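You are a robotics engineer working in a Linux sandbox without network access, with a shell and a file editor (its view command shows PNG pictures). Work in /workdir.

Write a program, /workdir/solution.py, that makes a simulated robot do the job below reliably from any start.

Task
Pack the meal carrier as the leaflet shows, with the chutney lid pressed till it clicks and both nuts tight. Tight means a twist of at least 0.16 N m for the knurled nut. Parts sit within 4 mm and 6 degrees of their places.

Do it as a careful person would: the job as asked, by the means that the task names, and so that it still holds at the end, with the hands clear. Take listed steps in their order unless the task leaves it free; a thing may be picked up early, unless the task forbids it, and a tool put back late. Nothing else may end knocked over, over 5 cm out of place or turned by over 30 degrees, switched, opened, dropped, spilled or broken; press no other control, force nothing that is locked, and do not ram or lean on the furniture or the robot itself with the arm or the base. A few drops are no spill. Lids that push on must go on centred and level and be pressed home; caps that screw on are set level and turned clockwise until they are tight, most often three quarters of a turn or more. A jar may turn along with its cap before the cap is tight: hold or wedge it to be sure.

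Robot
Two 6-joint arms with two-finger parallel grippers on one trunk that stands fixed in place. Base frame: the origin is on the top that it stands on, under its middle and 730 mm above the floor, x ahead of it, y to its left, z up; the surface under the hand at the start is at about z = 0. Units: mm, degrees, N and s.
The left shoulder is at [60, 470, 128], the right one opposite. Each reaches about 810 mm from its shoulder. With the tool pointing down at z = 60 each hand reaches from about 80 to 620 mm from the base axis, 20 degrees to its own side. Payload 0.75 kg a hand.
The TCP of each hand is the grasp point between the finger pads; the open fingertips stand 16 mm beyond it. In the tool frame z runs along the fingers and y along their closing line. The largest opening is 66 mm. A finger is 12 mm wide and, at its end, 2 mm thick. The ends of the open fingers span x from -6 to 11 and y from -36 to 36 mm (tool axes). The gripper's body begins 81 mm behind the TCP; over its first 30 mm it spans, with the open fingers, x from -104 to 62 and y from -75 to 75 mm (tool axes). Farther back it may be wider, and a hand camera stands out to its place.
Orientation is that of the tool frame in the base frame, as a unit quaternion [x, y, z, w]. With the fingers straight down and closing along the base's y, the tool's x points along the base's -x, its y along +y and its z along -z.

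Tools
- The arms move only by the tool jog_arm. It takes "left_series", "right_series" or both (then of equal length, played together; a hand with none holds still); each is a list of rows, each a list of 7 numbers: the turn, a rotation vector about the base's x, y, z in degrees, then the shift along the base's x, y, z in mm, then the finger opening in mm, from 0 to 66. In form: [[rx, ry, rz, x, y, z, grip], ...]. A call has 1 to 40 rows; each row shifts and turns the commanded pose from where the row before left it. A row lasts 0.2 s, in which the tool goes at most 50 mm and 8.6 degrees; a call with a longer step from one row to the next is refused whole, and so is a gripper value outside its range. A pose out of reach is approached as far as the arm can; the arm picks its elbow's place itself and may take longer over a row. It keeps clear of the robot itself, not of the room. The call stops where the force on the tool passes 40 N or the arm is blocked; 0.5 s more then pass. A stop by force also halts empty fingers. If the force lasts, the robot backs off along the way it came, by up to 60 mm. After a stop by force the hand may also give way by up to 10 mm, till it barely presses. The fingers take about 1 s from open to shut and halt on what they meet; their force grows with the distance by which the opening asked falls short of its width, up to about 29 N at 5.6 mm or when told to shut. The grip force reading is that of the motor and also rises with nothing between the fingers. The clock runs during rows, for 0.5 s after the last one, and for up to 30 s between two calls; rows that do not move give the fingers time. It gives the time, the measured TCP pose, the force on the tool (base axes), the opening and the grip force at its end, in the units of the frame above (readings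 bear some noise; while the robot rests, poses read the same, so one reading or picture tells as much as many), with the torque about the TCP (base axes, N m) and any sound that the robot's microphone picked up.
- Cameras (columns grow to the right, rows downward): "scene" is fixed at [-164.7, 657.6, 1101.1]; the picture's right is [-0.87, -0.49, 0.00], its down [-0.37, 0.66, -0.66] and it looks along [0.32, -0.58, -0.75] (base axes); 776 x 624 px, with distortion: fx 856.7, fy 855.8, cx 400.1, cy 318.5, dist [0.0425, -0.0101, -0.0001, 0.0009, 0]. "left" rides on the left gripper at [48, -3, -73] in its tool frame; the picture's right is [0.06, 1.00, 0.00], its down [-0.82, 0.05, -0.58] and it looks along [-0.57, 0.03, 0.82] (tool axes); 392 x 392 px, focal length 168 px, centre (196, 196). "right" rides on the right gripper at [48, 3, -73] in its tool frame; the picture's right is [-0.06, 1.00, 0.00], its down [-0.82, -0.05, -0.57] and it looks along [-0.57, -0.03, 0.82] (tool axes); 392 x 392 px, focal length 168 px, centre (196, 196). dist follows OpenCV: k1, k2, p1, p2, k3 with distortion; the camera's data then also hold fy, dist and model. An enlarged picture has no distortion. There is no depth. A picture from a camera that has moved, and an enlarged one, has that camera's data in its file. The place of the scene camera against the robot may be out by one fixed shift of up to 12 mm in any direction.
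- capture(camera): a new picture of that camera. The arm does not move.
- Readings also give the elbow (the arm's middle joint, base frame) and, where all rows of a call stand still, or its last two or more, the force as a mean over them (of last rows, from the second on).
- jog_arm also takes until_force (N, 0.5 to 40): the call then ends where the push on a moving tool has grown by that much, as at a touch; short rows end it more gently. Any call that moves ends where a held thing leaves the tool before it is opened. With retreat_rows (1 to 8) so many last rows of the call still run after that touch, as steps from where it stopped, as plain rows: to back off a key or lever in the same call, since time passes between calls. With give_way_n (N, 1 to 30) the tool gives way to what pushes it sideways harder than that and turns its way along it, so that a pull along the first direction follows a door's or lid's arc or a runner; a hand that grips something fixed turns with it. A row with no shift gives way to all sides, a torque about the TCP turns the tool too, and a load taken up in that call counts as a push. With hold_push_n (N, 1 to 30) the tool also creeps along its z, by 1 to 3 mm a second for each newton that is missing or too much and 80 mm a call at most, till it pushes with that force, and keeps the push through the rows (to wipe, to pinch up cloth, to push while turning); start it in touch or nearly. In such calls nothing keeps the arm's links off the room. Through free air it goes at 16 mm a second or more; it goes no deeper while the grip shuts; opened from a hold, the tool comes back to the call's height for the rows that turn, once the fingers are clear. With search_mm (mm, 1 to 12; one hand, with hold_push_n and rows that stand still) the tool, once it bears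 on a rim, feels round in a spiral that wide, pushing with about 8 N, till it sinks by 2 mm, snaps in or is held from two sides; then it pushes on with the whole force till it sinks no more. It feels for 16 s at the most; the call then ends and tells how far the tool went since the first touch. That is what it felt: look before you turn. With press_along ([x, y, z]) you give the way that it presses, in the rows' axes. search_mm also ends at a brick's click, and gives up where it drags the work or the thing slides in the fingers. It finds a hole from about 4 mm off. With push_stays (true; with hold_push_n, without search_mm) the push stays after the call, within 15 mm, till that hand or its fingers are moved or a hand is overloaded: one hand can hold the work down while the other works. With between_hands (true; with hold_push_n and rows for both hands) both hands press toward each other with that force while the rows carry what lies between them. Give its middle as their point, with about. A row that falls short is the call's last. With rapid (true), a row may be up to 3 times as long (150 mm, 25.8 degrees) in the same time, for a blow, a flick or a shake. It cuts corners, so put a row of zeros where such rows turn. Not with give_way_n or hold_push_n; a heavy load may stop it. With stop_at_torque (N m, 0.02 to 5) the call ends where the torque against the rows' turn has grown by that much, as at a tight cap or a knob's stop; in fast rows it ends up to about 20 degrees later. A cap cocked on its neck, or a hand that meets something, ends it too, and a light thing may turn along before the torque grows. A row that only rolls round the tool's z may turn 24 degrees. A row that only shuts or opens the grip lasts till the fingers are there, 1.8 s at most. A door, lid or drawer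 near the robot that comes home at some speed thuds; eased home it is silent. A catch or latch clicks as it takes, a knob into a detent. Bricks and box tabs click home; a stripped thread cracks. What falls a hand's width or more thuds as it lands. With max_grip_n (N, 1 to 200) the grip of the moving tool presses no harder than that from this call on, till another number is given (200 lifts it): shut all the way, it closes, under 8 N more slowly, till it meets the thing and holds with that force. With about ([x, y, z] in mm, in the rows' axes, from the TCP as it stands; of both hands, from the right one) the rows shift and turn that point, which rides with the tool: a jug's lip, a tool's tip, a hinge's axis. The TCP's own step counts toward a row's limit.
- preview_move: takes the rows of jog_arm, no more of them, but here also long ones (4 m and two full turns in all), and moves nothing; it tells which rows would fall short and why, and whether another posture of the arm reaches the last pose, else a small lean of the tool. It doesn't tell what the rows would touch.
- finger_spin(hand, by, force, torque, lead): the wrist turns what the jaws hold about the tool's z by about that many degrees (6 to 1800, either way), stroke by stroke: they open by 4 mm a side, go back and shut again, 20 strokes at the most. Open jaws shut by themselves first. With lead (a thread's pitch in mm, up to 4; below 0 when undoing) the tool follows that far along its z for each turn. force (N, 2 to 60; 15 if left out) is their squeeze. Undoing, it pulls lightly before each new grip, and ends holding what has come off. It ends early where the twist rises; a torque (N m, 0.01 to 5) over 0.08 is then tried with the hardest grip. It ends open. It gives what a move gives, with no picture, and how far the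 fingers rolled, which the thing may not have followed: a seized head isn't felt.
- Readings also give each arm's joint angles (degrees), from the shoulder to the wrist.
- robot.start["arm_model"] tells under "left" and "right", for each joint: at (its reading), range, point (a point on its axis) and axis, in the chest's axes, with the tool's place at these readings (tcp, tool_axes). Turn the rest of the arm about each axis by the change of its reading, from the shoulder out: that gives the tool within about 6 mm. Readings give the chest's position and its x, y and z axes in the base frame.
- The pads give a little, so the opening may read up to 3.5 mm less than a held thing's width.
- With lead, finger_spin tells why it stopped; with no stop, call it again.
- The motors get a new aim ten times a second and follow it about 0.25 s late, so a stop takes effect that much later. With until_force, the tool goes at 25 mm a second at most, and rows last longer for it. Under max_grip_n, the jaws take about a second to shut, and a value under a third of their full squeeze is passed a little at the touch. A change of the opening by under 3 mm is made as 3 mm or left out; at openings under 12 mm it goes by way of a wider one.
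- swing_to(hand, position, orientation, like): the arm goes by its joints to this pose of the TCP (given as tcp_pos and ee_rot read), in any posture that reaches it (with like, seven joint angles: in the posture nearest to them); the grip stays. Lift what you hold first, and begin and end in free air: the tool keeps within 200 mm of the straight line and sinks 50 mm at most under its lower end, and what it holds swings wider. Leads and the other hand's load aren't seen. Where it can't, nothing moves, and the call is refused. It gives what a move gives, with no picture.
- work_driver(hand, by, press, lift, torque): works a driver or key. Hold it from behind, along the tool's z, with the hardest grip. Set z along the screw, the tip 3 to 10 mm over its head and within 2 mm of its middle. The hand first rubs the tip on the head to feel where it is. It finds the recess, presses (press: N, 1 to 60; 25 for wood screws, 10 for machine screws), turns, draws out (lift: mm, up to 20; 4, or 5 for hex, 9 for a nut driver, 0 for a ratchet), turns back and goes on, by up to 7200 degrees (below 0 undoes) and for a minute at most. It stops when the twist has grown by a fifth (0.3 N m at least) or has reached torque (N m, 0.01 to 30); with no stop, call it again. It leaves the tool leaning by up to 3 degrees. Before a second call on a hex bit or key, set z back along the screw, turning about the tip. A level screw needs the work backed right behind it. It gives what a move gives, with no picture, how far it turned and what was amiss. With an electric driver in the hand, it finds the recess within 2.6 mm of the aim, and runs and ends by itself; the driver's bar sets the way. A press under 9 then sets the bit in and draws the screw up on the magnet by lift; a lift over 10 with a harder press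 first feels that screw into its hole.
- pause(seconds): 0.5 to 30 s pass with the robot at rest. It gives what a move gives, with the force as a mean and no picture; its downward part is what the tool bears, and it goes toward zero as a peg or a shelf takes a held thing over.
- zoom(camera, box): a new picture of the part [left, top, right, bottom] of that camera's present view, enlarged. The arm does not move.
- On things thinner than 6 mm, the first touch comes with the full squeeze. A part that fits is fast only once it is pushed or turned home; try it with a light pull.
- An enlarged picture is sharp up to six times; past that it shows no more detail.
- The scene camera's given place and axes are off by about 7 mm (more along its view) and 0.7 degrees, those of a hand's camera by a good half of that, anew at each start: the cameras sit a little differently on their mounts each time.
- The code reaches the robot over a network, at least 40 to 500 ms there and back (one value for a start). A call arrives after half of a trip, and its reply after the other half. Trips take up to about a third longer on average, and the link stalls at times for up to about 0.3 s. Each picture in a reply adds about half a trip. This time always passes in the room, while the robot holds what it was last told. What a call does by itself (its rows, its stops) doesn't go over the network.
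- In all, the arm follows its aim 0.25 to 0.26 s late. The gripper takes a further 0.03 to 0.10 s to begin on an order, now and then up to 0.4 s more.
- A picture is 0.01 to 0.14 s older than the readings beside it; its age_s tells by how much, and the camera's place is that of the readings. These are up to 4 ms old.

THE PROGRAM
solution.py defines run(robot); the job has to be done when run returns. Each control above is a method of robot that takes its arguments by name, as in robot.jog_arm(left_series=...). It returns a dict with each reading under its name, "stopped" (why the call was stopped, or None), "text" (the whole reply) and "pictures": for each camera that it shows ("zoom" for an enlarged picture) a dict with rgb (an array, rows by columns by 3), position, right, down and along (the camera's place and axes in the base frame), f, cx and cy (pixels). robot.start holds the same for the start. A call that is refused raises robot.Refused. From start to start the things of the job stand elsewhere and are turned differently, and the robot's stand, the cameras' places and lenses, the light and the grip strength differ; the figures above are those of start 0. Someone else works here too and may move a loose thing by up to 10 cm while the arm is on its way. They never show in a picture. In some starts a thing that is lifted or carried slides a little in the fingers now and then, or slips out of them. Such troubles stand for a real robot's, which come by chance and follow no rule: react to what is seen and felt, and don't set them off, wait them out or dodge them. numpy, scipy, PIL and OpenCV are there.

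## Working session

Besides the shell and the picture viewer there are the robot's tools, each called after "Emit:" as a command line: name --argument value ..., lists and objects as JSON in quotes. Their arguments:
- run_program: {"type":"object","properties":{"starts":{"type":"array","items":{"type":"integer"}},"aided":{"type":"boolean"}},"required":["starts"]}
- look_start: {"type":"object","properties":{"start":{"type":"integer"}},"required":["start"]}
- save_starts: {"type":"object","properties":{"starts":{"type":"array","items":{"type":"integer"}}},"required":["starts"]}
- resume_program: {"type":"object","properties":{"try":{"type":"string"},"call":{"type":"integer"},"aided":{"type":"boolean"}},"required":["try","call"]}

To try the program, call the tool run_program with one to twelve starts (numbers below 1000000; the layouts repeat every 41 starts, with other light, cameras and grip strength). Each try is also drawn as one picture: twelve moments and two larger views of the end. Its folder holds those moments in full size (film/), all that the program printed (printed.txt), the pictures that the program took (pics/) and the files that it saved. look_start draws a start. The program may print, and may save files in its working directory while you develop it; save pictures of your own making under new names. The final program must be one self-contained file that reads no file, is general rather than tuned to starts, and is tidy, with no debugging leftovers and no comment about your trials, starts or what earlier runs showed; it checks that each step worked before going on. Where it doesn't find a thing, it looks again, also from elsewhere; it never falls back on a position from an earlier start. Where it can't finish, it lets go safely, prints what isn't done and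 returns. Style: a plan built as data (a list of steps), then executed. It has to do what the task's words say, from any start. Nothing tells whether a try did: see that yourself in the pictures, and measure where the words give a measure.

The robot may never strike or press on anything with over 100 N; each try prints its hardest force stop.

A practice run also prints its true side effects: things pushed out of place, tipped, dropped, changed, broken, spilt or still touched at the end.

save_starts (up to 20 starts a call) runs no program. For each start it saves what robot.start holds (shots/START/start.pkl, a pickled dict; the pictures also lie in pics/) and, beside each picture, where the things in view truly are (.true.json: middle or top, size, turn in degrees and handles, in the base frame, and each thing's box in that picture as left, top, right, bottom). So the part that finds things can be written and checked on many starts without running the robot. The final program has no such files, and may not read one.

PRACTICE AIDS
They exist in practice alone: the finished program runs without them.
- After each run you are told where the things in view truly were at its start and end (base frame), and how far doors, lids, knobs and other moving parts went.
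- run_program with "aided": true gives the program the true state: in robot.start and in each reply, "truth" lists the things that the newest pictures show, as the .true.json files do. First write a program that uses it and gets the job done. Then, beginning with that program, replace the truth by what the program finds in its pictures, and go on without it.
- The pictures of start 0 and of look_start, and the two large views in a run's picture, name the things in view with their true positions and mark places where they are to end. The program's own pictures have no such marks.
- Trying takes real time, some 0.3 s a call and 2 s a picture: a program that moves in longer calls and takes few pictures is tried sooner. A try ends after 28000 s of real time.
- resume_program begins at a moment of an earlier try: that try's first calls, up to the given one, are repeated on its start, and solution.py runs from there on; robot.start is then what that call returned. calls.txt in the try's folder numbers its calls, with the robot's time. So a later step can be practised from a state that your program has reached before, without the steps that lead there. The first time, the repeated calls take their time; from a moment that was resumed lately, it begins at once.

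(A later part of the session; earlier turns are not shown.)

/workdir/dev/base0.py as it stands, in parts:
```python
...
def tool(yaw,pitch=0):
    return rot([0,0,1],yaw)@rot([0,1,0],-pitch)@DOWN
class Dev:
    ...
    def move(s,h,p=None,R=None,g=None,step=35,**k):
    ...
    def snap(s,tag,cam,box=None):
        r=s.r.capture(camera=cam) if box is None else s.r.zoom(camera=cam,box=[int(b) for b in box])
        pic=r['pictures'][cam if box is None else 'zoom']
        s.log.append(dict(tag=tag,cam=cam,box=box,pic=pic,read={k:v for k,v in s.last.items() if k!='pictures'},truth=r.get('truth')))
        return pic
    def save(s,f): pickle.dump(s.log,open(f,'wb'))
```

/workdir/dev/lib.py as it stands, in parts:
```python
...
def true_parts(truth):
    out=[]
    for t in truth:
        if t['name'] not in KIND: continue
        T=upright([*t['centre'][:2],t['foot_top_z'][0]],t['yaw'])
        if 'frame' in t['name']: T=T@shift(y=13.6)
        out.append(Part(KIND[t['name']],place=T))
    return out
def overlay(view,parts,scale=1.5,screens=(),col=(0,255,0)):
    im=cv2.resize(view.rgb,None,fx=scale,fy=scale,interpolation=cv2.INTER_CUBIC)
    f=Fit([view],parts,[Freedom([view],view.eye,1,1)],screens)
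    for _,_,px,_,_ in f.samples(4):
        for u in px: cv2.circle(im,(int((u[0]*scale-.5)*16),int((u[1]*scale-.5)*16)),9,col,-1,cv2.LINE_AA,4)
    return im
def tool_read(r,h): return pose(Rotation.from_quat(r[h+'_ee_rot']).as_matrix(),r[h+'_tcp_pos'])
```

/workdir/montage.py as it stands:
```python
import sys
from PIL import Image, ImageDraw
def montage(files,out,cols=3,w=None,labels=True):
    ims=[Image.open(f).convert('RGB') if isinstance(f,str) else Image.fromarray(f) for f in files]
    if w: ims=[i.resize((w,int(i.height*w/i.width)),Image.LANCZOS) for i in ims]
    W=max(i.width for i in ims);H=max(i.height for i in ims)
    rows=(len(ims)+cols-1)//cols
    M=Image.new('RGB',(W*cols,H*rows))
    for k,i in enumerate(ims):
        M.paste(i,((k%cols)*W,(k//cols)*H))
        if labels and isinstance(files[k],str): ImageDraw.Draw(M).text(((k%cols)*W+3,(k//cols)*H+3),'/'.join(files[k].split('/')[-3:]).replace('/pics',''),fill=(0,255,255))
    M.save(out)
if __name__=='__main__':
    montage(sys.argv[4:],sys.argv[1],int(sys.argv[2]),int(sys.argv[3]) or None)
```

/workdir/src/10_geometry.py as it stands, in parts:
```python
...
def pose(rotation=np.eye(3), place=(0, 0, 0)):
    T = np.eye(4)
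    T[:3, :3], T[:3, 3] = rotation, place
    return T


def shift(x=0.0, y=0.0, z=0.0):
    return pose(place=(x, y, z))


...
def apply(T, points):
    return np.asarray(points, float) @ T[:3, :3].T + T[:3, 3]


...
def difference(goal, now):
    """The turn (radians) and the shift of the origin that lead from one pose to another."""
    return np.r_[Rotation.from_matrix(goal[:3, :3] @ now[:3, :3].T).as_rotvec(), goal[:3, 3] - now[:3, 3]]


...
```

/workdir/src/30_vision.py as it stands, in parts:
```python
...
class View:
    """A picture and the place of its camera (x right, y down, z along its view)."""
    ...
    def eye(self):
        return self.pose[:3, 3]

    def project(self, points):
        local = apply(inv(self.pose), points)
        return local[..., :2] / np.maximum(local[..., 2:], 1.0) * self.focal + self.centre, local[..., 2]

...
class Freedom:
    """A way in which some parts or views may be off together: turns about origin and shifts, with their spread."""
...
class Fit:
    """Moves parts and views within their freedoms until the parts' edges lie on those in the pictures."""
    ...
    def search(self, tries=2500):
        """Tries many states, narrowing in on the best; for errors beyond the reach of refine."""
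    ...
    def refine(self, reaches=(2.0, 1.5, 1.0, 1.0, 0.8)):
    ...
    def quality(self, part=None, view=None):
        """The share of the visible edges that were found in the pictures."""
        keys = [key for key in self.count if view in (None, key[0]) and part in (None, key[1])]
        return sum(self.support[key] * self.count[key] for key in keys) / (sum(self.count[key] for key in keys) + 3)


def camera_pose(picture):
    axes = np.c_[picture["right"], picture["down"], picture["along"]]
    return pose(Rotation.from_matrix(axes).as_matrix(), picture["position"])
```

```bash
cd /workdir; cat >> src/30_vision.py <<'EOF'
class Fingers:
    """The straight outlines of a hand's two fingers, as its own camera sees them (tool frame)."""

    TIP = ((8.4, -0.35, 16), (-1.2, -0.35, 16))
    INNER = ((-1.2, -0.35, 16), (-17.8, 4.2, -30))
    OUTER = ((8.4, 1.2, 16), (18.1, 20.0, -30))

    def __init__(self, opening, place=np.eye(4)):
        self.opening, self.pose = opening, place

    def spread(self, points, side):
        return (np.array(points, float) + [0, self.opening / 2, 0]) * [1, side, 1]

    def edges(self, eye=None, step=None):
        lines = [(self.spread(line, side), count) for side in (1, -1)
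                 for line, count in ((self.TIP, 8), (self.INNER, 25), (self.OUTER, 25))]
        points = np.vstack([a + np.linspace(0.1, 0.9, n)[:, None] * (b - a) for (a, b), n in lines])
        tangents = np.vstack([np.tile((b - a) / norm(b - a), (n, 1)) for (a, b), n in lines])
        return apply(self.pose, points), tangents @ self.pose[:3, :3].T

    def hides(self, points, eye):
        return np.zeros(len(points), bool)

    def mask(self, view):
        """Marks the pixels that the fingers cover in the hand's own picture."""
        blade = [*self.TIP, (8.4, 1.2, 16), (-25, 6, -50), (-25, 28, -50), (18.1, 20, -30), (22, 28, -48)]
        knuckle = [(15, 2, -25), (18, 20, -30), (29, 3, -44), (29, 27, -44), (25, 3, -60), (25, 27, -60), (-25, 6, -50)]
        for side in (1, -1):
            for corners in (blade, knuckle):
                pixels = view.project(apply(self.pose, self.spread(corners, side)))[0]
                hull = cv2.convexHull(np.clip(pixels, -20000, 20000).astype(np.int32))
                cv2.fillConvexPoly(view.clear, hull, 0)
        view.clear = cv2.erode(view.clear, np.ones((7, 7), np.uint8))


def find_mount(picture, nominal, opening):
    """Where a hand's camera truly sits on the tool, from its dark fingers against the lighter room."""
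    view, fingers = View(picture, nominal), Fingers(opening)
    points, tangents = fingers.edges()
    pixels = view.project(points)[0]
    normals = (view.project(points + 0.01 * tangents)[0] - pixels)[:, ::-1] * [-1, 1]
    normals /= norm(normals, axis=1)[:, None]
    for side, rows in zip((1, -1), np.split(np.arange(len(points)), 2)):
        inside = view.project(fingers.spread([(2, 6, -5)], side))[0]
        normals[rows] *= np.sign(((pixels[rows] - inside) * normals[rows]).sum(1))[:, None]
    light = np.log(cv2.GaussianBlur(picture["rgb"].max(2).astype(np.float32), (0, 0), 1) + 8)
    best = np.zeros(3)
    for step, reach in ((1.5, 12), (0.4, 5)):
        offsets = best + step * (np.indices([2 * reach + 1] * 3).reshape(3, -1).T - reach)
        moved = view.project(points - offsets[:, None])[0]
        outer, inner = (cv2.remap(light, (moved + k * normals).astype(np.float32), None, cv2.INTER_LINEAR,
                                  borderMode=cv2.BORDER_REPLICATE) for k in (2 + step, -2 - step))
        best = offsets[np.clip(outer - inner, -1, 1).sum(1).argmax()]
    view.pose = shift(*best) @ nominal
    fit = Fit([view], [fingers], [Freedom([view], view.eye, 0.25, 5)]).refine()
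    return view.pose, fit.quality()


EOF
cat > /tmp/a.py <<'EOF'
import sys;sys.path.insert(0,'dev')
from lib import *
import time
ims=[];E=[]
for s in range(20):
    st=pickle.load(open(f'shots/{s}/start.pkl','rb'))
    for h in('left','right'):
        p=st['pictures'][h];M=inv(tool_read(st,h))@camera_pose(p);t=time.time()
        C,q=find_mount(p,M,66);d=difference(C,M);E.append(np.r_[np.degrees(d[:3]),d[3:],q,time.time()-t])
        if s==0: pickle.dump((M,C),open(f'/tmp/mount0{h}.pkl','wb'))
E=np.array(E);print(E.mean(0),E.std(0),E.min(0),E.max(0),sep='\n')
L=pickle.load(open('runs/004_start0/exp2.pkl','rb'))
for e in L:
    if e['tag'] in('g66','g30','g0'):
        M,C=pickle.load(open('/tmp/mount0right.pkl','rb'));v=View(e['pic'],C);F=Fingers(e['read']['right_gripper_width'])
        im=overlay(v,[F],1).copy();F.mask(v);im[v.clear==0,0]+=60;ims.append(im)
montage(ims,'/tmp/m.png',3)
EOF
python3 /tmp/a.py
```

```text
[-0.03 -0.02  0.06 -0.37 -0.29  0.5   0.94  0.1 ]
[0.12 0.07 0.2  4.17 2.   4.23 0.04 0.02]
[-0.23 -0.18 -0.49 -9.94 -3.75 -6.61  0.8   0.09]
[ 0.38  0.18  0.4   8.98  3.21 13.26  0.97  0.19]
```

View /tmp/m.png

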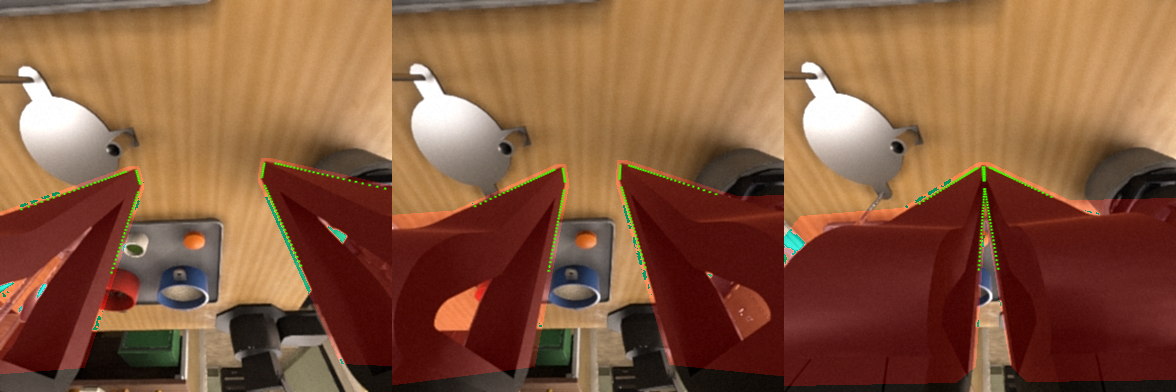

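```bash
cd /workdir; sed -i 's/(25, 3, -60), (25, 27, -60), (-25, 6, -50)\]/(25, 3, -60), (25, 27, -60), (-25, 6, -75)]/; s/(-25, 6, -50), (-25, 28, -50)/(-27, 6, -75), (-27, 28, -75)/' src/30_vision.py
cat dev/base0.py - > solution.py <<'EOF'
def run(robot):
    import builtins;builtins.print=lambda *a,**k:None
    d=Dev(robot)
    for h in('left','right','scene'): d.log.append(dict(tag='start',cam=h,pic=robot.start['pictures'][h],read={k:v for k,v in robot.start.items() if k!='pictures'},truth=robot.start['truth']))
    d.move('left',[300,300,280])
    def go(h,p,yaw,pitch=0): d.move(h,p,tool(yaw,pitch));d.snap('p',h)
    for h,s in(('right',-1),('left',1)):
        c=-360 if s<0 else 240
        go(h,[300,c,260],0);go(h,[280,c,160],0);go(h,[300,c,160],0);go(h,[280,c,160],0);go(h,[280,c,170],0)
        go(h,[260,c,150],-s*90);go(h,[260,c,150],-s*135);go(h,[260,c,150],-s*90);go(h,[260,c,150],s*45);go(h,[400,c,180],0,-15);go(h,[200,c,150],0,20)
        o=-60 if s<0 else 0
        go(h,[220,o+s*100,230],-s*45);go(h,[220,o+s*30,200],0);go(h,[220,o+s*30,120],0);go(h,[220,o+s*30,200],0)
        go(h,[250,o+s*100,200],-s*60,25);go(h,[200,o+s*60,120],-s*20,25);go(h,[330,o+s*150,230],-s*90);go(h,[330,o+s*150,230],-s*130);go(h,[330,o+s*150,230],-s*90)
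        d.move(h,[280,s*330,280],tool(0))
    d.save('exp4.pkl')
EOF
```

```text
(no output)
```

Emit:
run_program --starts '[1,2]' --aided true

```text
start 1: the program ran to its end; ended at 85 s after 83 calls; force stops 0; side effects: none; picture: runs/006_start1/film.png
truly, at the start (base frame, mm): meal carrier frame middle [352.0, -36.0, 84.0], turned -86.0 degrees; rice meal tin middle [235.0, 251.0, 25.0], turned -90.0 degrees; lentil meal tin middle [237.0, -367.0, 25.0], turned -95.0 degrees; date meal tin middle [385.0, 250.0, 25.0], turned -90.0 degrees; chutney pot middle [304.0, 115.0, 17.0], turned -90.0 degrees; meal carrier lid middle [370.0, -380.0, 12.0], turned -95.0 degrees; carrying handle middle [465.0, -373.0, 28.0], turned -95.0 degrees; carrier spoon middle [409.0, 110.0, 67.0], turned -90.0 degrees; chutney lid middle [204.0, 116.0, 12.0], turned -90.0 degrees; knurled nut middle [253.0, -233.0, 12.0], turned -95.0 degrees; knurled nut middle [353.0, -242.0, 12.0], turned -95.0 degrees; meal tin tray middle [310.0, 215.0, 17.0], turned -90.0 degrees; carrier parts tray middle [333.0, -341.0, 6.0], turned -95.0 degrees; meal carrier leaflet middle [626.0, -80.0, 133.0], turned -89.0 degrees
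truly, at the end (base frame, mm): meal carrier frame middle [352.0, -36.0, 84.0], turned -86.0 degrees; rice meal tin middle [235.0, 251.0, 25.0], turned -90.0 degrees; lentil meal tin middle [237.0, -367.0, 25.0], turned -95.0 degrees; date meal tin middle [385.0, 250.0, 25.0], turned -90.0 degrees; chutney pot middle [304.0, 115.0, 17.0], turned -90.0 degrees; meal carrier lid middle [370.0, -380.0, 12.0], turned -95.0 degrees; carrying handle middle [465.0, -373.0, 28.0], turned -95.0 degrees; carrier spoon middle [409.0, 110.0, 67.0], turned -90.0 degrees; chutney lid middle [204.0, 116.0, 12.0], turned -90.0 degrees; knurled nut middle [253.0, -233.0, 12.0], turned -95.0 degrees; knurled nut middle [353.0, -242.0, 12.0], turned -95.0 degrees; carrier parts tray middle [333.0, -341.0, 6.0], turned -95.0 degrees; meal tin tray middle [310.0, 215.0, 17.0], turned -90.0 degrees

start 2: the program ran to its end; ended at 102 s after 83 calls; force stops 0; side effects: none; picture: runs/006_start2/film.png
truly, at the start (base frame, mm): meal carrier frame middle [339.0, -50.0, 84.0], turned -98.0 degrees; rice meal tin middle [248.0, 254.0, 25.0], turned -91.0 degrees; lentil meal tin middle [246.0, -359.0, 25.0], turned -92.0 degrees; date meal tin middle [398.0, 253.0, 25.0], turned -91.0 degrees; chutney pot middle [317.0, 118.0, 17.0], turned -91.0 degrees; meal carrier lid middle [380.0, -365.0, 12.0], turned -92.0 degrees; carrying handle middle [475.0, -353.0, 28.0], turned -92.0 degrees; carrier spoon middle [422.0, 112.0, 67.0], turned -91.0 degrees; chutney lid middle [217.0, 119.0, 12.0], turned -91.0 degrees; knurled nut middle [255.0, -225.0, 12.0], turned -92.0 degrees; knurled nut middle [355.0, -228.0, 12.0], turned -92.0 degrees; meal tin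 tray middle [323.0, 218.0, 17.0], turned -91.0 degrees; carrier parts tray middle [342.0, -328.0, 6.0], turned -92.0 degrees; meal carrier leaflet middle [623.0, -23.0, 133.0], turned -89.0 degrees
truly, at the end (base frame, mm): meal carrier frame middle [339.0, -50.0, 84.0], turned -98.0 degrees; rice meal tin middle [248.0, 254.0, 25.0], turned -91.0 degrees; lentil meal tin middle [246.0, -359.0, 25.0], turned -92.0 degrees; date meal tin middle [398.0, 253.0, 25.0], turned -91.0 degrees; chutney pot middle [317.0, 118.0, 17.0], turned -91.0 degrees; meal carrier lid middle [380.0, -365.0, 12.0], turned -92.0 degrees; carrying handle middle [475.0, -353.0, 28.0], turned -92.0 degrees; carrier spoon middle [422.0, 112.0, 67.0], turned -91.0 degrees; chutney lid middle [217.0, 119.0, 12.0], turned -91.0 degrees; knurled nut middle [255.0, -225.0, 12.0], turned -92.0 degrees; knurled nut middle [355.0, -228.0, 12.0], turned -92.0 degrees; carrier parts tray middle [342.0, -328.0, 6.0], turned -92.0 degrees; meal tin tray middle [323.0, 218.0, 17.0], turned -91.0 degrees
```

```bash
cd /workdir; cat > dev/armerr.py <<'EOF'
import sys;sys.path.insert(0,'dev')
from lib import *
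import time
for s in (1,2):
    L=pickle.load(open(f'runs/006_start{s}/exp4.pkl','rb'))
    T={}
    for e in L:
        for t in e['truth']: T.setdefault((t['name'],t['centre'][0]//60 if 'nut' in t['name'] else 0),t)
    parts=[p for p in true_parts(T.values()) if p.kind!='spoon']
    mount={}
    for e in L[:2]:
        h=e['cam'];M=inv(tool_read(e['read'],h))@camera_pose(e['pic']);mount[h]=(M,find_mount(e['pic'],M,66)[0])
    out=[];ims=[]
    for e in L[3:]:
        h=e['cam'];M,C=mount[h];read=camera_pose(e['pic'])@inv(M);v=View(e['pic'],read@C);Fingers(66,read).mask(v)
        f=Fit([v],parts,[Freedom([v],read[:3,3],3,6)]).search(5000).refine((3,2,1.5,1))
        f=Fit([v],parts,[Freedom([v],read[:3,3],3,6)]).refine()
        tr=v.pose@inv(C);d=difference(tr,read)
        if s==1: print(h[0],np.array(e['read'][h+'_joint angles'])[[0,1,3,4,5,6]].round(),read[:3,3].round(),np.degrees(d[:3]),d[3:].round(1),round(f.quality(),2))
        out.append((h,e,read,v,f.quality()));ims.append(overlay(v,parts,1))
    pickle.dump((out,parts,mount),open(f'/tmp/armerr{s}.pkl','wb'))
    if s==1: montage(ims[::3][:12],'/tmp/m.png',4)
EOF
python3 dev/armerr.py
```

```text
r [ 24. -17. 102.   0.  96.  24.] [ 302. -362.  261.] [ 1.52 -0.97 -2.74] [-0.9  5.6  2.9] 0.86
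r [ 26. -20. 123.   0.  78.  26.] [ 278. -364.  162.] [ 1.53 -1.01 -3.08] [-1.4  6.   3.6] 0.88
r [ 24. -17. 121.   0.  77.  24.] [ 294. -364.  160.] [ 1.51 -1.11 -3.06] [-2.4  5.4  2.3] 0.9
r [ 26. -19. 123.   0.  77.  26.] [ 281. -362.  161.] [ 1.56 -1.02 -3.07] [-0.8  6.   2.5] 0.89
r [ 26. -20. 122.   0.  79.  26.] [ 277. -364.  167.] [ 1.51 -1.05 -3.06] [-1.2  6.   2.2] 0.89
r [ 28. -22. 127.   0.  76. -61.] [ 259. -362.  152.] [ 1.85 -0.91 -3.09] [-0.7  6.2  2.8] 0.87
r [  28.  -22.  127.    0.   76. -106.] [ 260. -363.  152.] [ 2.15 -0.52 -3.49] [-0.3  6.3  2.4] 0.89
r [ 28. -22. 127.   0.  76. -62.] [ 259. -363.  152.] [ 1.86 -0.89 -2.93] [-0.9  6.5  2.8] 0.85
r [ 28. -23. 127.   0.  76.  73.] [ 260. -361.  152.] [ 1.48 -0.87 -3.1 ] [-2.2  6.6  2.8] 0.86
r [16.  9. 89.  4. 97. 16.] [ 396. -361.  178.] [ 0.72 -1.11 -2.98] [-0.2  3.6 -0.9] 0.91
r [ 56. -44. 142. -17.  71.  60.] [ 200. -360.  154.] [ 2.99  0.44 -2.57] [-7.5  8.6  4.4] 0.86
r [62. -2. 92.  0. 90. 18.] [ 219. -165.  230.] [ 2.27  0.14 -3.05] [-5.6  7.2  0.6] 0.8
r [67. 10. 82.  0. 88. 67.] [219. -94. 200.] [ 2.16  0.44 -2.66] [-7.2  6.8  1.1] 0.87
r [67. 12. 94.  0. 74. 67.] [219. -93. 125.] [ 2.18  0.37 -3.1 ] [-7.3  7.9  2.2] 0.84
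r [67. 11. 83.  0. 88. 67.] [219. -94. 189.] [ 2.31  0.36 -2.77] [-7.   7.   0.4] 0.86
r [ 58. -14. 114.   1.  56.  -2.] [ 249. -161.  196.] [ 2.78  0.6  -2.73] [-5.5  6.6  4.9] 0.85
r [ 79.  -1. 117. -26.  55.  72.] [ 200. -126.  119.] [ 2.95  1.69 -2.28] [-10.1   7.2   2. ] 0.89
r [ 44.   3.  86.   0.  92. -46.] [ 327. -215.  229.] [ 2.41 -0.73 -2.86] [-4.   6.7  1. ] 0.81
r [ 44.   3.  86.   0.  92. -86.] [ 329. -215.  230.] [ 2.29 -0.51 -2.75] [-3.6  7.8  1.4] 0.84
r [ 44.   3.  86.   0.  92. -47.] [ 328. -213.  230.] [ 2.35 -0.66 -2.68] [-3.5  6.3  1.2] 0.82
l [44. -5. 90. -0. 96. 44.] [297. 243. 259.] [ 0.53 -0.86 -2.75] [-0.9 -1.   1.5] 0.72
l [ 47.  -5. 109.  -0.  78.  46.] [279. 239. 161.] [ 0.4  -0.56 -3.01] [ 0.3 -0.5  1.8] 0.73
l [ 44.  -4. 107.  -0.  77.  44.] [296. 242. 161.] [ 0.43 -0.57 -3.02] [-0.2 -0.3  1.2] 0.75
l [ 47.  -5. 109.  -0.  77.  46.] [281. 239. 159.] [ 0.36 -0.64 -3.02] [ 0.5 -0.7  1.6] 0.74
l [ 47.  -5. 108.  -0.  79.  46.] [279. 240. 165.] [ 0.39 -0.56 -2.93] [ 0.2 -0.4  0.9] 0.75
l [ 49.  -7. 114.   0.  75. -41.] [260. 240. 150.] [ 0.69 -0.62 -2.99] [2.1 1.5 1.1] 0.73
l [ 49.  -7. 114.   0.  75. -87.] [258. 241. 149.] [ 0.89 -1.11 -2.93] [2.7 0.4 1.3] 0.77
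l [ 49.  -8. 114.  -0.  75. -41.] [259. 240. 149.] [ 0.68 -0.54 -3.08] [1.9 1.4 1.2] 0.71
l [ 49.  -8. 114.  -0.  75.  94.] [260. 242. 150.] [ 0.2  -0.63 -3.08] [ 1.  -1.9  1.2] 0.72
l [ 31.  19.  74.   7. 100.  31.] [398. 240. 179.] [-0.2  -1.55 -2.38] [-3.   0.5  1.7] 0.77
l [ 72. -19. 126. -20.  68.  79.] [201. 239. 154.] [ 0.93 -0.42 -2.94] [-0.2 -2.6  1.5] 0.72
l [67.  9. 79. -0. 93. 22.] [219. 101. 228.] [ 0.43 -0.74 -2.6 ] [-0.  -0.7  0. ] 0.73
l [70. 23. 64. -0. 94. 70.] [221.  32. 198.] [ 0.14 -0.77 -2.85] [ 0.5 -2.3 -0.8] 0.77
l [70. 24. 77. -0. 80. 70.] [221.  30. 124.] [ 0.12 -0.4  -2.71] [ 1.3 -2.3  0.9] 0.79
l [70. 24. 64. -0. 94. 70.] [221.  30. 191.] [ 0.19 -0.65 -2.73] [ 0.6 -2.8 -2.3] 0.72
l [ 63.  -3. 103.  -2.  57.   4.] [251.  99. 196.] [ 0.88 -1.73 -2.93] [-0.1 -0.2 -0.1] 0.7
l [ 81.   9. 103. -26.  59.  72.] [200.  64. 120.] [ 0.93 -1.28 -3.51] [-1.5 -0.9 -0.7] 0.81
l [ 50.  12.  74.   0.  95. -40.] [328. 150. 229.] [ 0.71 -0.57 -2.74] [ 2.7 -0.1  0.2] 0.73
l [ 50.  12.  74.   0.  95. -80.] [327. 150. 230.] [ 1.07 -0.68 -2.6 ] [ 4.  -1.2  0.5] 0.68
l [ 50.  12.  74.   0.  95. -40.] [329. 150. 230.] [ 0.75 -0.56 -2.76] [ 2.4 -0.   0.5] 0.72
```

View /tmp/m.png

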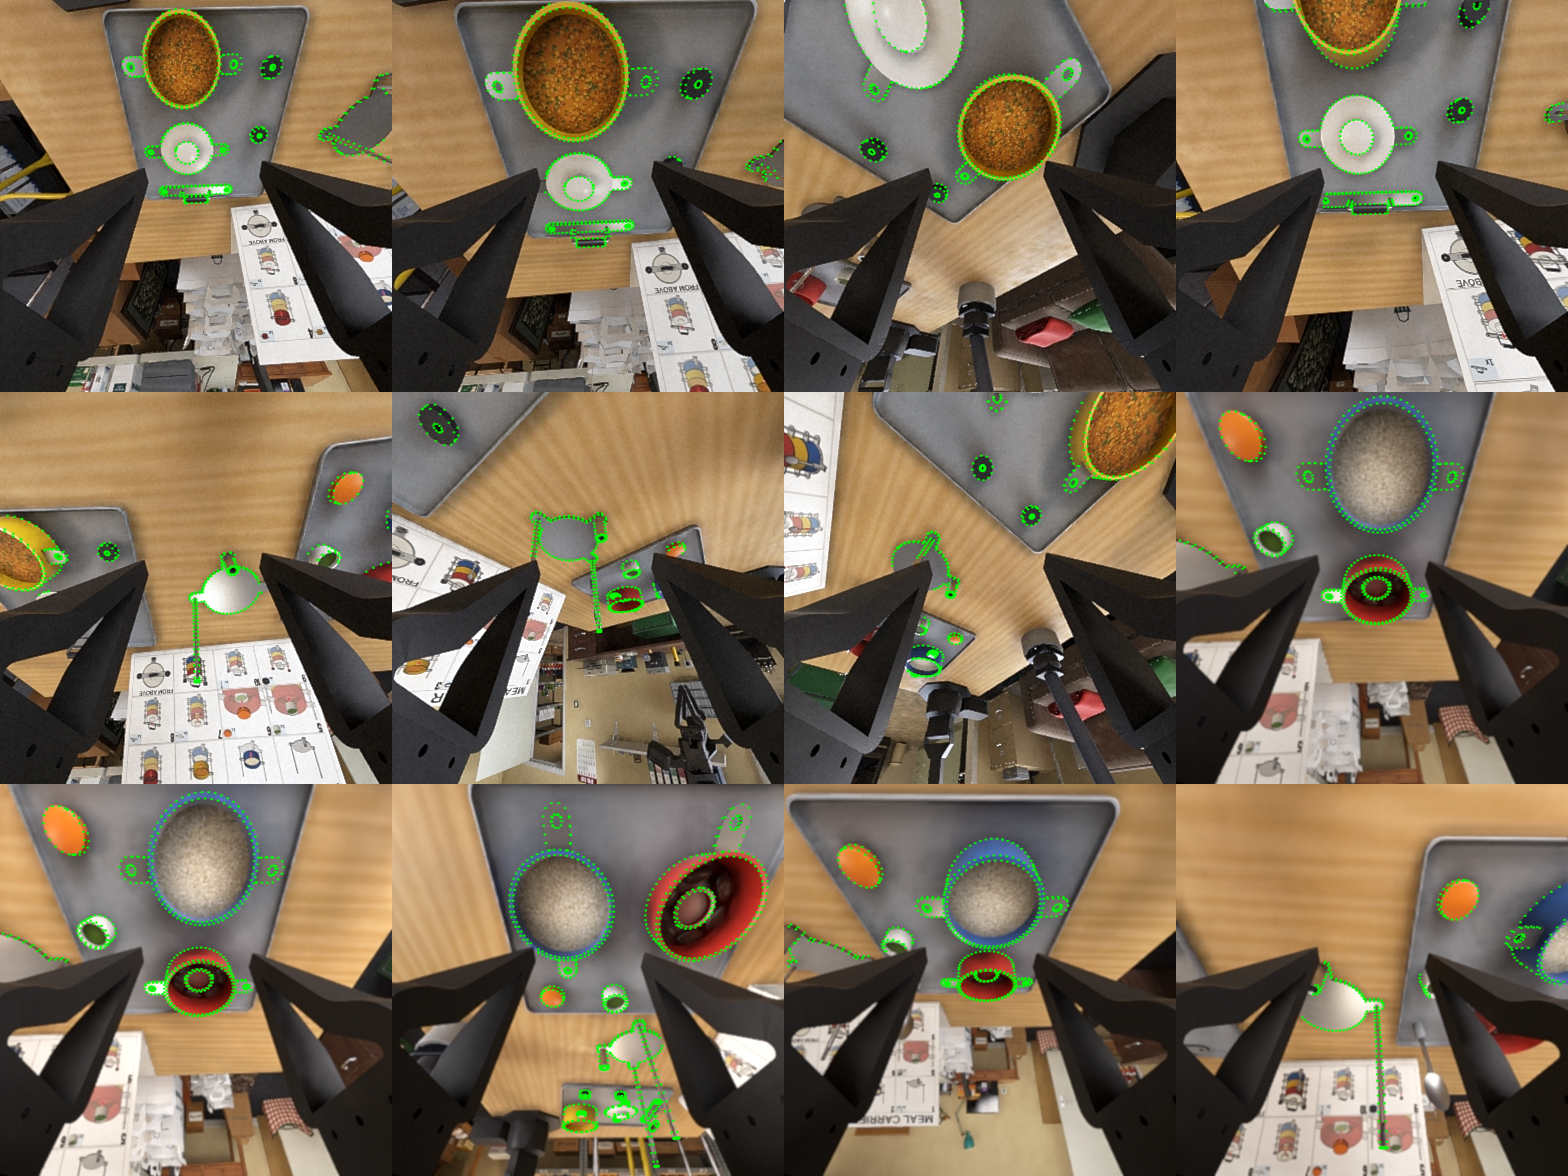

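```bash
cd /workdir; ls; wc -l src/* dev/*
```

```text
dev
montage.py
pics
runs
shots
solution.py
src
start0
    7 src/00_head.py
  165 src/10_geometry.py
   56 src/20_parts.py
  230 src/30_vision.py
   22 dev/armerr.py
   32 dev/base0.py
   62 dev/fingers.py
   38 dev/fitgeo.py
   45 dev/fitgeo2.py
  121 dev/geo.py
   25 dev/kin.py
   22 dev/lib.py
  825 total
```

```bash
cd /workdir; cat src/00_head.py src/10_geometry.py src/20_parts.py
```

```text
"""Packs the meal carrier: three tins, chutney pot and lid, carrier lid, handle, two nuts and the spoon."""

import cv2
import numpy as np
from scipy.ndimage import gaussian_filter1d
from scipy.spatial.transform import Rotation

# ---------------------------------------------------------------- geometry

X, Y, Z = np.eye(3)
inv = np.linalg.inv
norm = np.linalg.norm


def pose(rotation=np.eye(3), place=(0, 0, 0)):
    T = np.eye(4)
    T[:3, :3], T[:3, 3] = rotation, place
    return T


def shift(x=0.0, y=0.0, z=0.0):
    return pose(place=(x, y, z))


def turn(axis, degrees):
    axis = np.asarray(axis, float)
    return pose(Rotation.from_rotvec(axis / norm(axis) * np.radians(degrees)).as_matrix())


def upright(place, yaw):
    return shift(*place) @ turn(Z, yaw)


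def apply(T, points):
    return np.asarray(points, float) @ T[:3, :3].T + T[:3, 3]


def twist(vector, origin):
    """The motion that turns by vector[:3] (radians) about origin and shifts by vector[3:]."""
    R = Rotation.from_rotvec(vector[:3]).as_matrix()
    return pose(R, origin - R @ origin + vector[3:])


def difference(goal, now):
    """The turn (radians) and the shift of the origin that lead from one pose to another."""
    return np.r_[Rotation.from_matrix(goal[:3, :3] @ now[:3, :3].T).as_rotvec(), goal[:3, 3] - now[:3, 3]]


def blend(a, b, share):
    return twist(share * difference(b, a), a[:3, 3]) @ a


def yaw_of(T):
    return np.degrees(np.arctan2(T[1, 0], T[0, 0]))


def tilt_of(T):
    return np.degrees(np.arccos(np.clip(T[2, 2], -1, 1)))


def wrap(degrees, period=360):
    return (degrees + period / 2) % period - period / 2


class Prism:
    """An upright solid: a disc or ring at a, or a bar from a to b, between two heights."""

    def __init__(self, a, radius, low, high, b=None, bore=0, holes=(), square=False, rims=(1, 1), drawn=True,
                 place=np.eye(4)):
        self.a = np.array(a, float)
        span = np.zeros(2) if b is None else np.array(b, float) - self.a
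        self.length = norm(span)
        self.along = span / self.length if self.length else np.array([1.0, 0.0])
        self.across = np.array([-self.along[1], self.along[0]])
        self.radius, self.low, self.high, self.bore = radius, low, high, bore
        self.holes, self.square, self.rims, self.drawn = holes, square, rims, drawn
        self.place, self.unplace = place, inv(place)

    def edges(self, eye, step):
        """Points on the edges and outlines seen from eye, each with its tangent and outward normal."""
        eye, found = apply(self.unplace, eye), [np.zeros((0, 9))]

        def arc(centre, radius, z, start, sweep, outward=1):
            n = int(max(5 * sweep / np.pi, sweep * radius / step))
            t = start + (np.arange(n) + 0.5) / n * sweep
            out = np.c_[np.cos(t), np.sin(t), 0 * t]
            found.append(np.c_[np.r_[centre, z] + radius * out, np.cross(Z, out), outward * out])

        def line(p, q, out):
            n = max(2, int(norm(q - p) / step))
            t = (np.arange(n)[:, None] + 0.5) / n
            found.append(np.c_[p + t * (q - p), np.tile(np.r_[(q - p) / norm(q - p), out, 0], (n, 1))])

        b, side = self.a + self.length * self.along, self.radius * self.across
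        heading = np.arctan2(self.along[1], self.along[0])
        for z in [z for z, rim in zip((self.low, self.high), self.rims) if rim and self.drawn]:
            for sign, end in ((1, b), (-1, self.a)):
                if self.length:
                    line(np.r_[self.a + sign * side, z], np.r_[b + sign * side, z], sign * self.across)
                if self.square:
                    line(np.r_[end + side, z], np.r_[end - side, z], sign * self.along)
                else:
                    arc(end, self.radius, z, heading - sign * np.pi / 2, np.pi)
            for centre, radius in [*self.holes, *([(self.a, self.bore)] if self.bore else [])]:
                arc(centre, radius, z, 0, 2 * np.pi, -1)
        sight = eye[:2] - self.a
        if self.drawn and not self.length and norm(sight) > self.radius:
            for sign in (1, -1):
                t = np.arctan2(sight[1], sight[0]) + sign * np.arccos(self.radius / norm(sight))
                out = np.array([np.cos(t), np.sin(t)])
                foot = self.a + self.radius * out
                line(np.r_[foot, self.low], np.r_[foot, self.high], out)
        found, R = np.vstack(found), self.place[:3, :3]
        return np.c_[apply(self.place, found[:, :3]), found[:, 3:6] @ R.T, found[:, 6:] @ R.T]

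    def covers(self, xy, margin=0.0):
        u, w = (xy - self.a) @ self.along, (xy - self.a) @ self.across
        if self.square:
            return (abs(w) < self.radius - margin) & (u > margin) & (u < self.length - margin)
        r = np.hypot(w, u - np.clip(u, 0, self.length))
        inside = (r < self.radius - margin) & ((r > self.bore + margin) | (self.bore == 0))
        for centre, radius in self.holes:
            inside &= norm(xy - centre, axis=-1) > radius + margin
        return inside

    def contains(self, points):
        p = apply(self.unplace, points)
        return self.covers(p[:, :2]) & (p[:, 2] > self.low - 0.01) & (p[:, 2] < self.high + 0.01)

    def hides(self, points, eye, margin=0.15):
        p = apply(self.unplace, points)
        ray = apply(self.unplace, eye) - p
        rise = np.where(abs(ray[:, 2]) < 1e-9, 1e-9, ray[:, 2])
        cuts = np.clip([(self.low + margin - p[:, 2]) / rise, (self.high - margin - p[:, 2]) / rise], 0, 1)
        enter, leave = cuts.min(0), cuts.max(0)
        start, run = p[:, :2] + enter[:, None] * ray[:, :2], (leave - enter)[:, None] * ray[:, :2]
        if self.length:
            hit = self.covers(start + np.linspace(0, 1, 7)[:, None, None] * run, margin).any(0)
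        else:
            k = np.clip(((self.a - start) * run).sum(1) / np.maximum((run * run).sum(1), 1e-9), 0, 1)
            nearest = norm(start + k[:, None] * run - self.a, axis=1)
            farthest = np.maximum(norm(start - self.a, axis=1), norm(start + run - self.a, axis=1))
            hit = (nearest < self.radius - margin) & ((farthest > self.bore + margin) | (self.bore == 0))
        return hit & (leave > enter)


class Oval:
    """An ellipsoid with its axes along those of its part."""

    def __init__(self, centre, radii):
        self.centre, self.radii = np.array(centre, float), np.array(radii, float)

    def edges(self, eye, step):
        sight = (eye - self.centre) / self.radii
        far = norm(sight)
        u = np.cross(sight, Z) / norm(np.cross(sight, Z))
        w = np.cross(sight / far, u)
        t = np.linspace(0, 2 * np.pi, int(5 * self.radii.max() / step), endpoint=False)[:, None]
        unit = sight / far ** 2 + np.sqrt(max(1 - far ** -2, 0)) * (np.cos(t) * u + np.sin(t) * w)
        tangent, out = (np.cos(t) * w - np.sin(t) * u) * self.radii, unit / self.radii
        return np.c_[self.centre + unit * self.radii, tangent / norm(tangent, axis=1)[:, None],
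                     out / norm(out, axis=1)[:, None]]

    def contains(self, points):
        return norm((points - self.centre) / self.radii, axis=1) < 1

    def hides(self, points, eye):
        p, ray = (points - self.centre) / self.radii, (eye - points) / self.radii
        k = np.clip(-(p * ray).sum(1) / (ray * ray).sum(1), 0, 1)
        return norm(p + k[:, None] * ray, axis=1) < 0.98


# ---------------------------------------------------------------- the parts
# Each part has its origin under its middle and its x axis along the line of the two rods.

SPAN, ROD_TOP, PLATE, TUBE_TOP = 72.0, 168.0, 5.0, 45.0
TIN_RADIUS, TIN_HEIGHT, EAR = 52.5, 42.0, 30.0
TRAY_FLOOR = 4.0
MIDDLE = (0, 0)
RODS = ((-SPAN, 0), (SPAN, 0))
TUBE = (0, -72.0)


def ears(low, root):
    return [Prism((np.sign(rod[0]) * root, 0), 11, low, low + 3, b=rod, holes=[(rod, 4.45)]) for rod in RODS]


def tin(filling):
    return [Prism(MIDDLE, TIN_RADIUS, 2.5, TIN_HEIGHT, bore=48.9), *ears(EAR, 60.6),
            Prism(MIDDLE, 50, 0, filling, drawn=False)]


SHAPES = {
    "frame": [Prism(MIDDLE, 55.8, 0, PLATE), Prism(RODS[0], 11, 0, PLATE, b=RODS[1]),
              Prism(MIDDLE, 11, 0, PLATE, b=(0, -83), square=True), Prism(TUBE, 8.5, PLATE, TUBE_TOP, bore=6.6),
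              *[Prism(rod, 3, PLATE, ROD_TOP - 0.5, rims=(0, 1)) for rod in RODS]],
    "rice tin": tin(25),
    "lentil tin": tin(25),
    "date tin": tin(3) + [Prism(MIDDLE, 22.5, 3, 14.5, bore=19.5, rims=(0, 1))],
    "chutney pot": [Prism(MIDDLE, 18.5, 0, 26, bore=15.85), Prism(MIDDLE, 17, 0, 19, drawn=False)],
    "chutney lid": [Prism(MIDDLE, 18, 5, 14.1)],
    "carrier lid": [Prism(MIDDLE, 51.9, 0, 3), Prism(MIDDLE, 22, 3, 14.9), *ears(0, 45)],
    "handle": [Prism(RODS[0], 11, 0, 5, b=RODS[1], holes=[(rod, 4.5) for rod in RODS]),
               Prism(MIDDLE, 6.9, -24, 24, place=shift(z=40) @ turn(Y, 90)),
               *[Prism((x, 0), 2.9, 5, 32, rims=(0, 0)) for x in (-31.2, 31.2)]],
    "nut": [Prism(MIDDLE, 13.65, 4, 15, bore=3.25)],
    "spoon": [Prism(MIDDLE, 4, 0, 84, rims=(0, 0)), Oval((0, 0, 105), (15, 4, 22))],
}


class Part:
    def __init__(self, name, kind=None, place=None):
        self.name, self.kind, self.pose = name, kind or name, place
        self.shapes = SHAPES[self.kind]

    def edges(self, eye, step):
        """The part's edge points and tangents in the base frame, less those inside the part itself."""
        found = np.vstack([shape.edges(apply(inv(self.pose), eye), step) for shape in self.shapes])
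        for shape in self.shapes:
            found = found[~shape.contains(found[:, :3] + 0.6 * found[:, 6:])]
        return apply(self.pose, found[:, :3]), found[:, 3:6] @ self.pose[:3, :3].T

    def hides(self, points, eye):
        back = inv(self.pose)
        points, eye = apply(back, points), apply(back, eye)
        return np.any([shape.hides(points, eye) for shape in self.shapes], axis=0)
```

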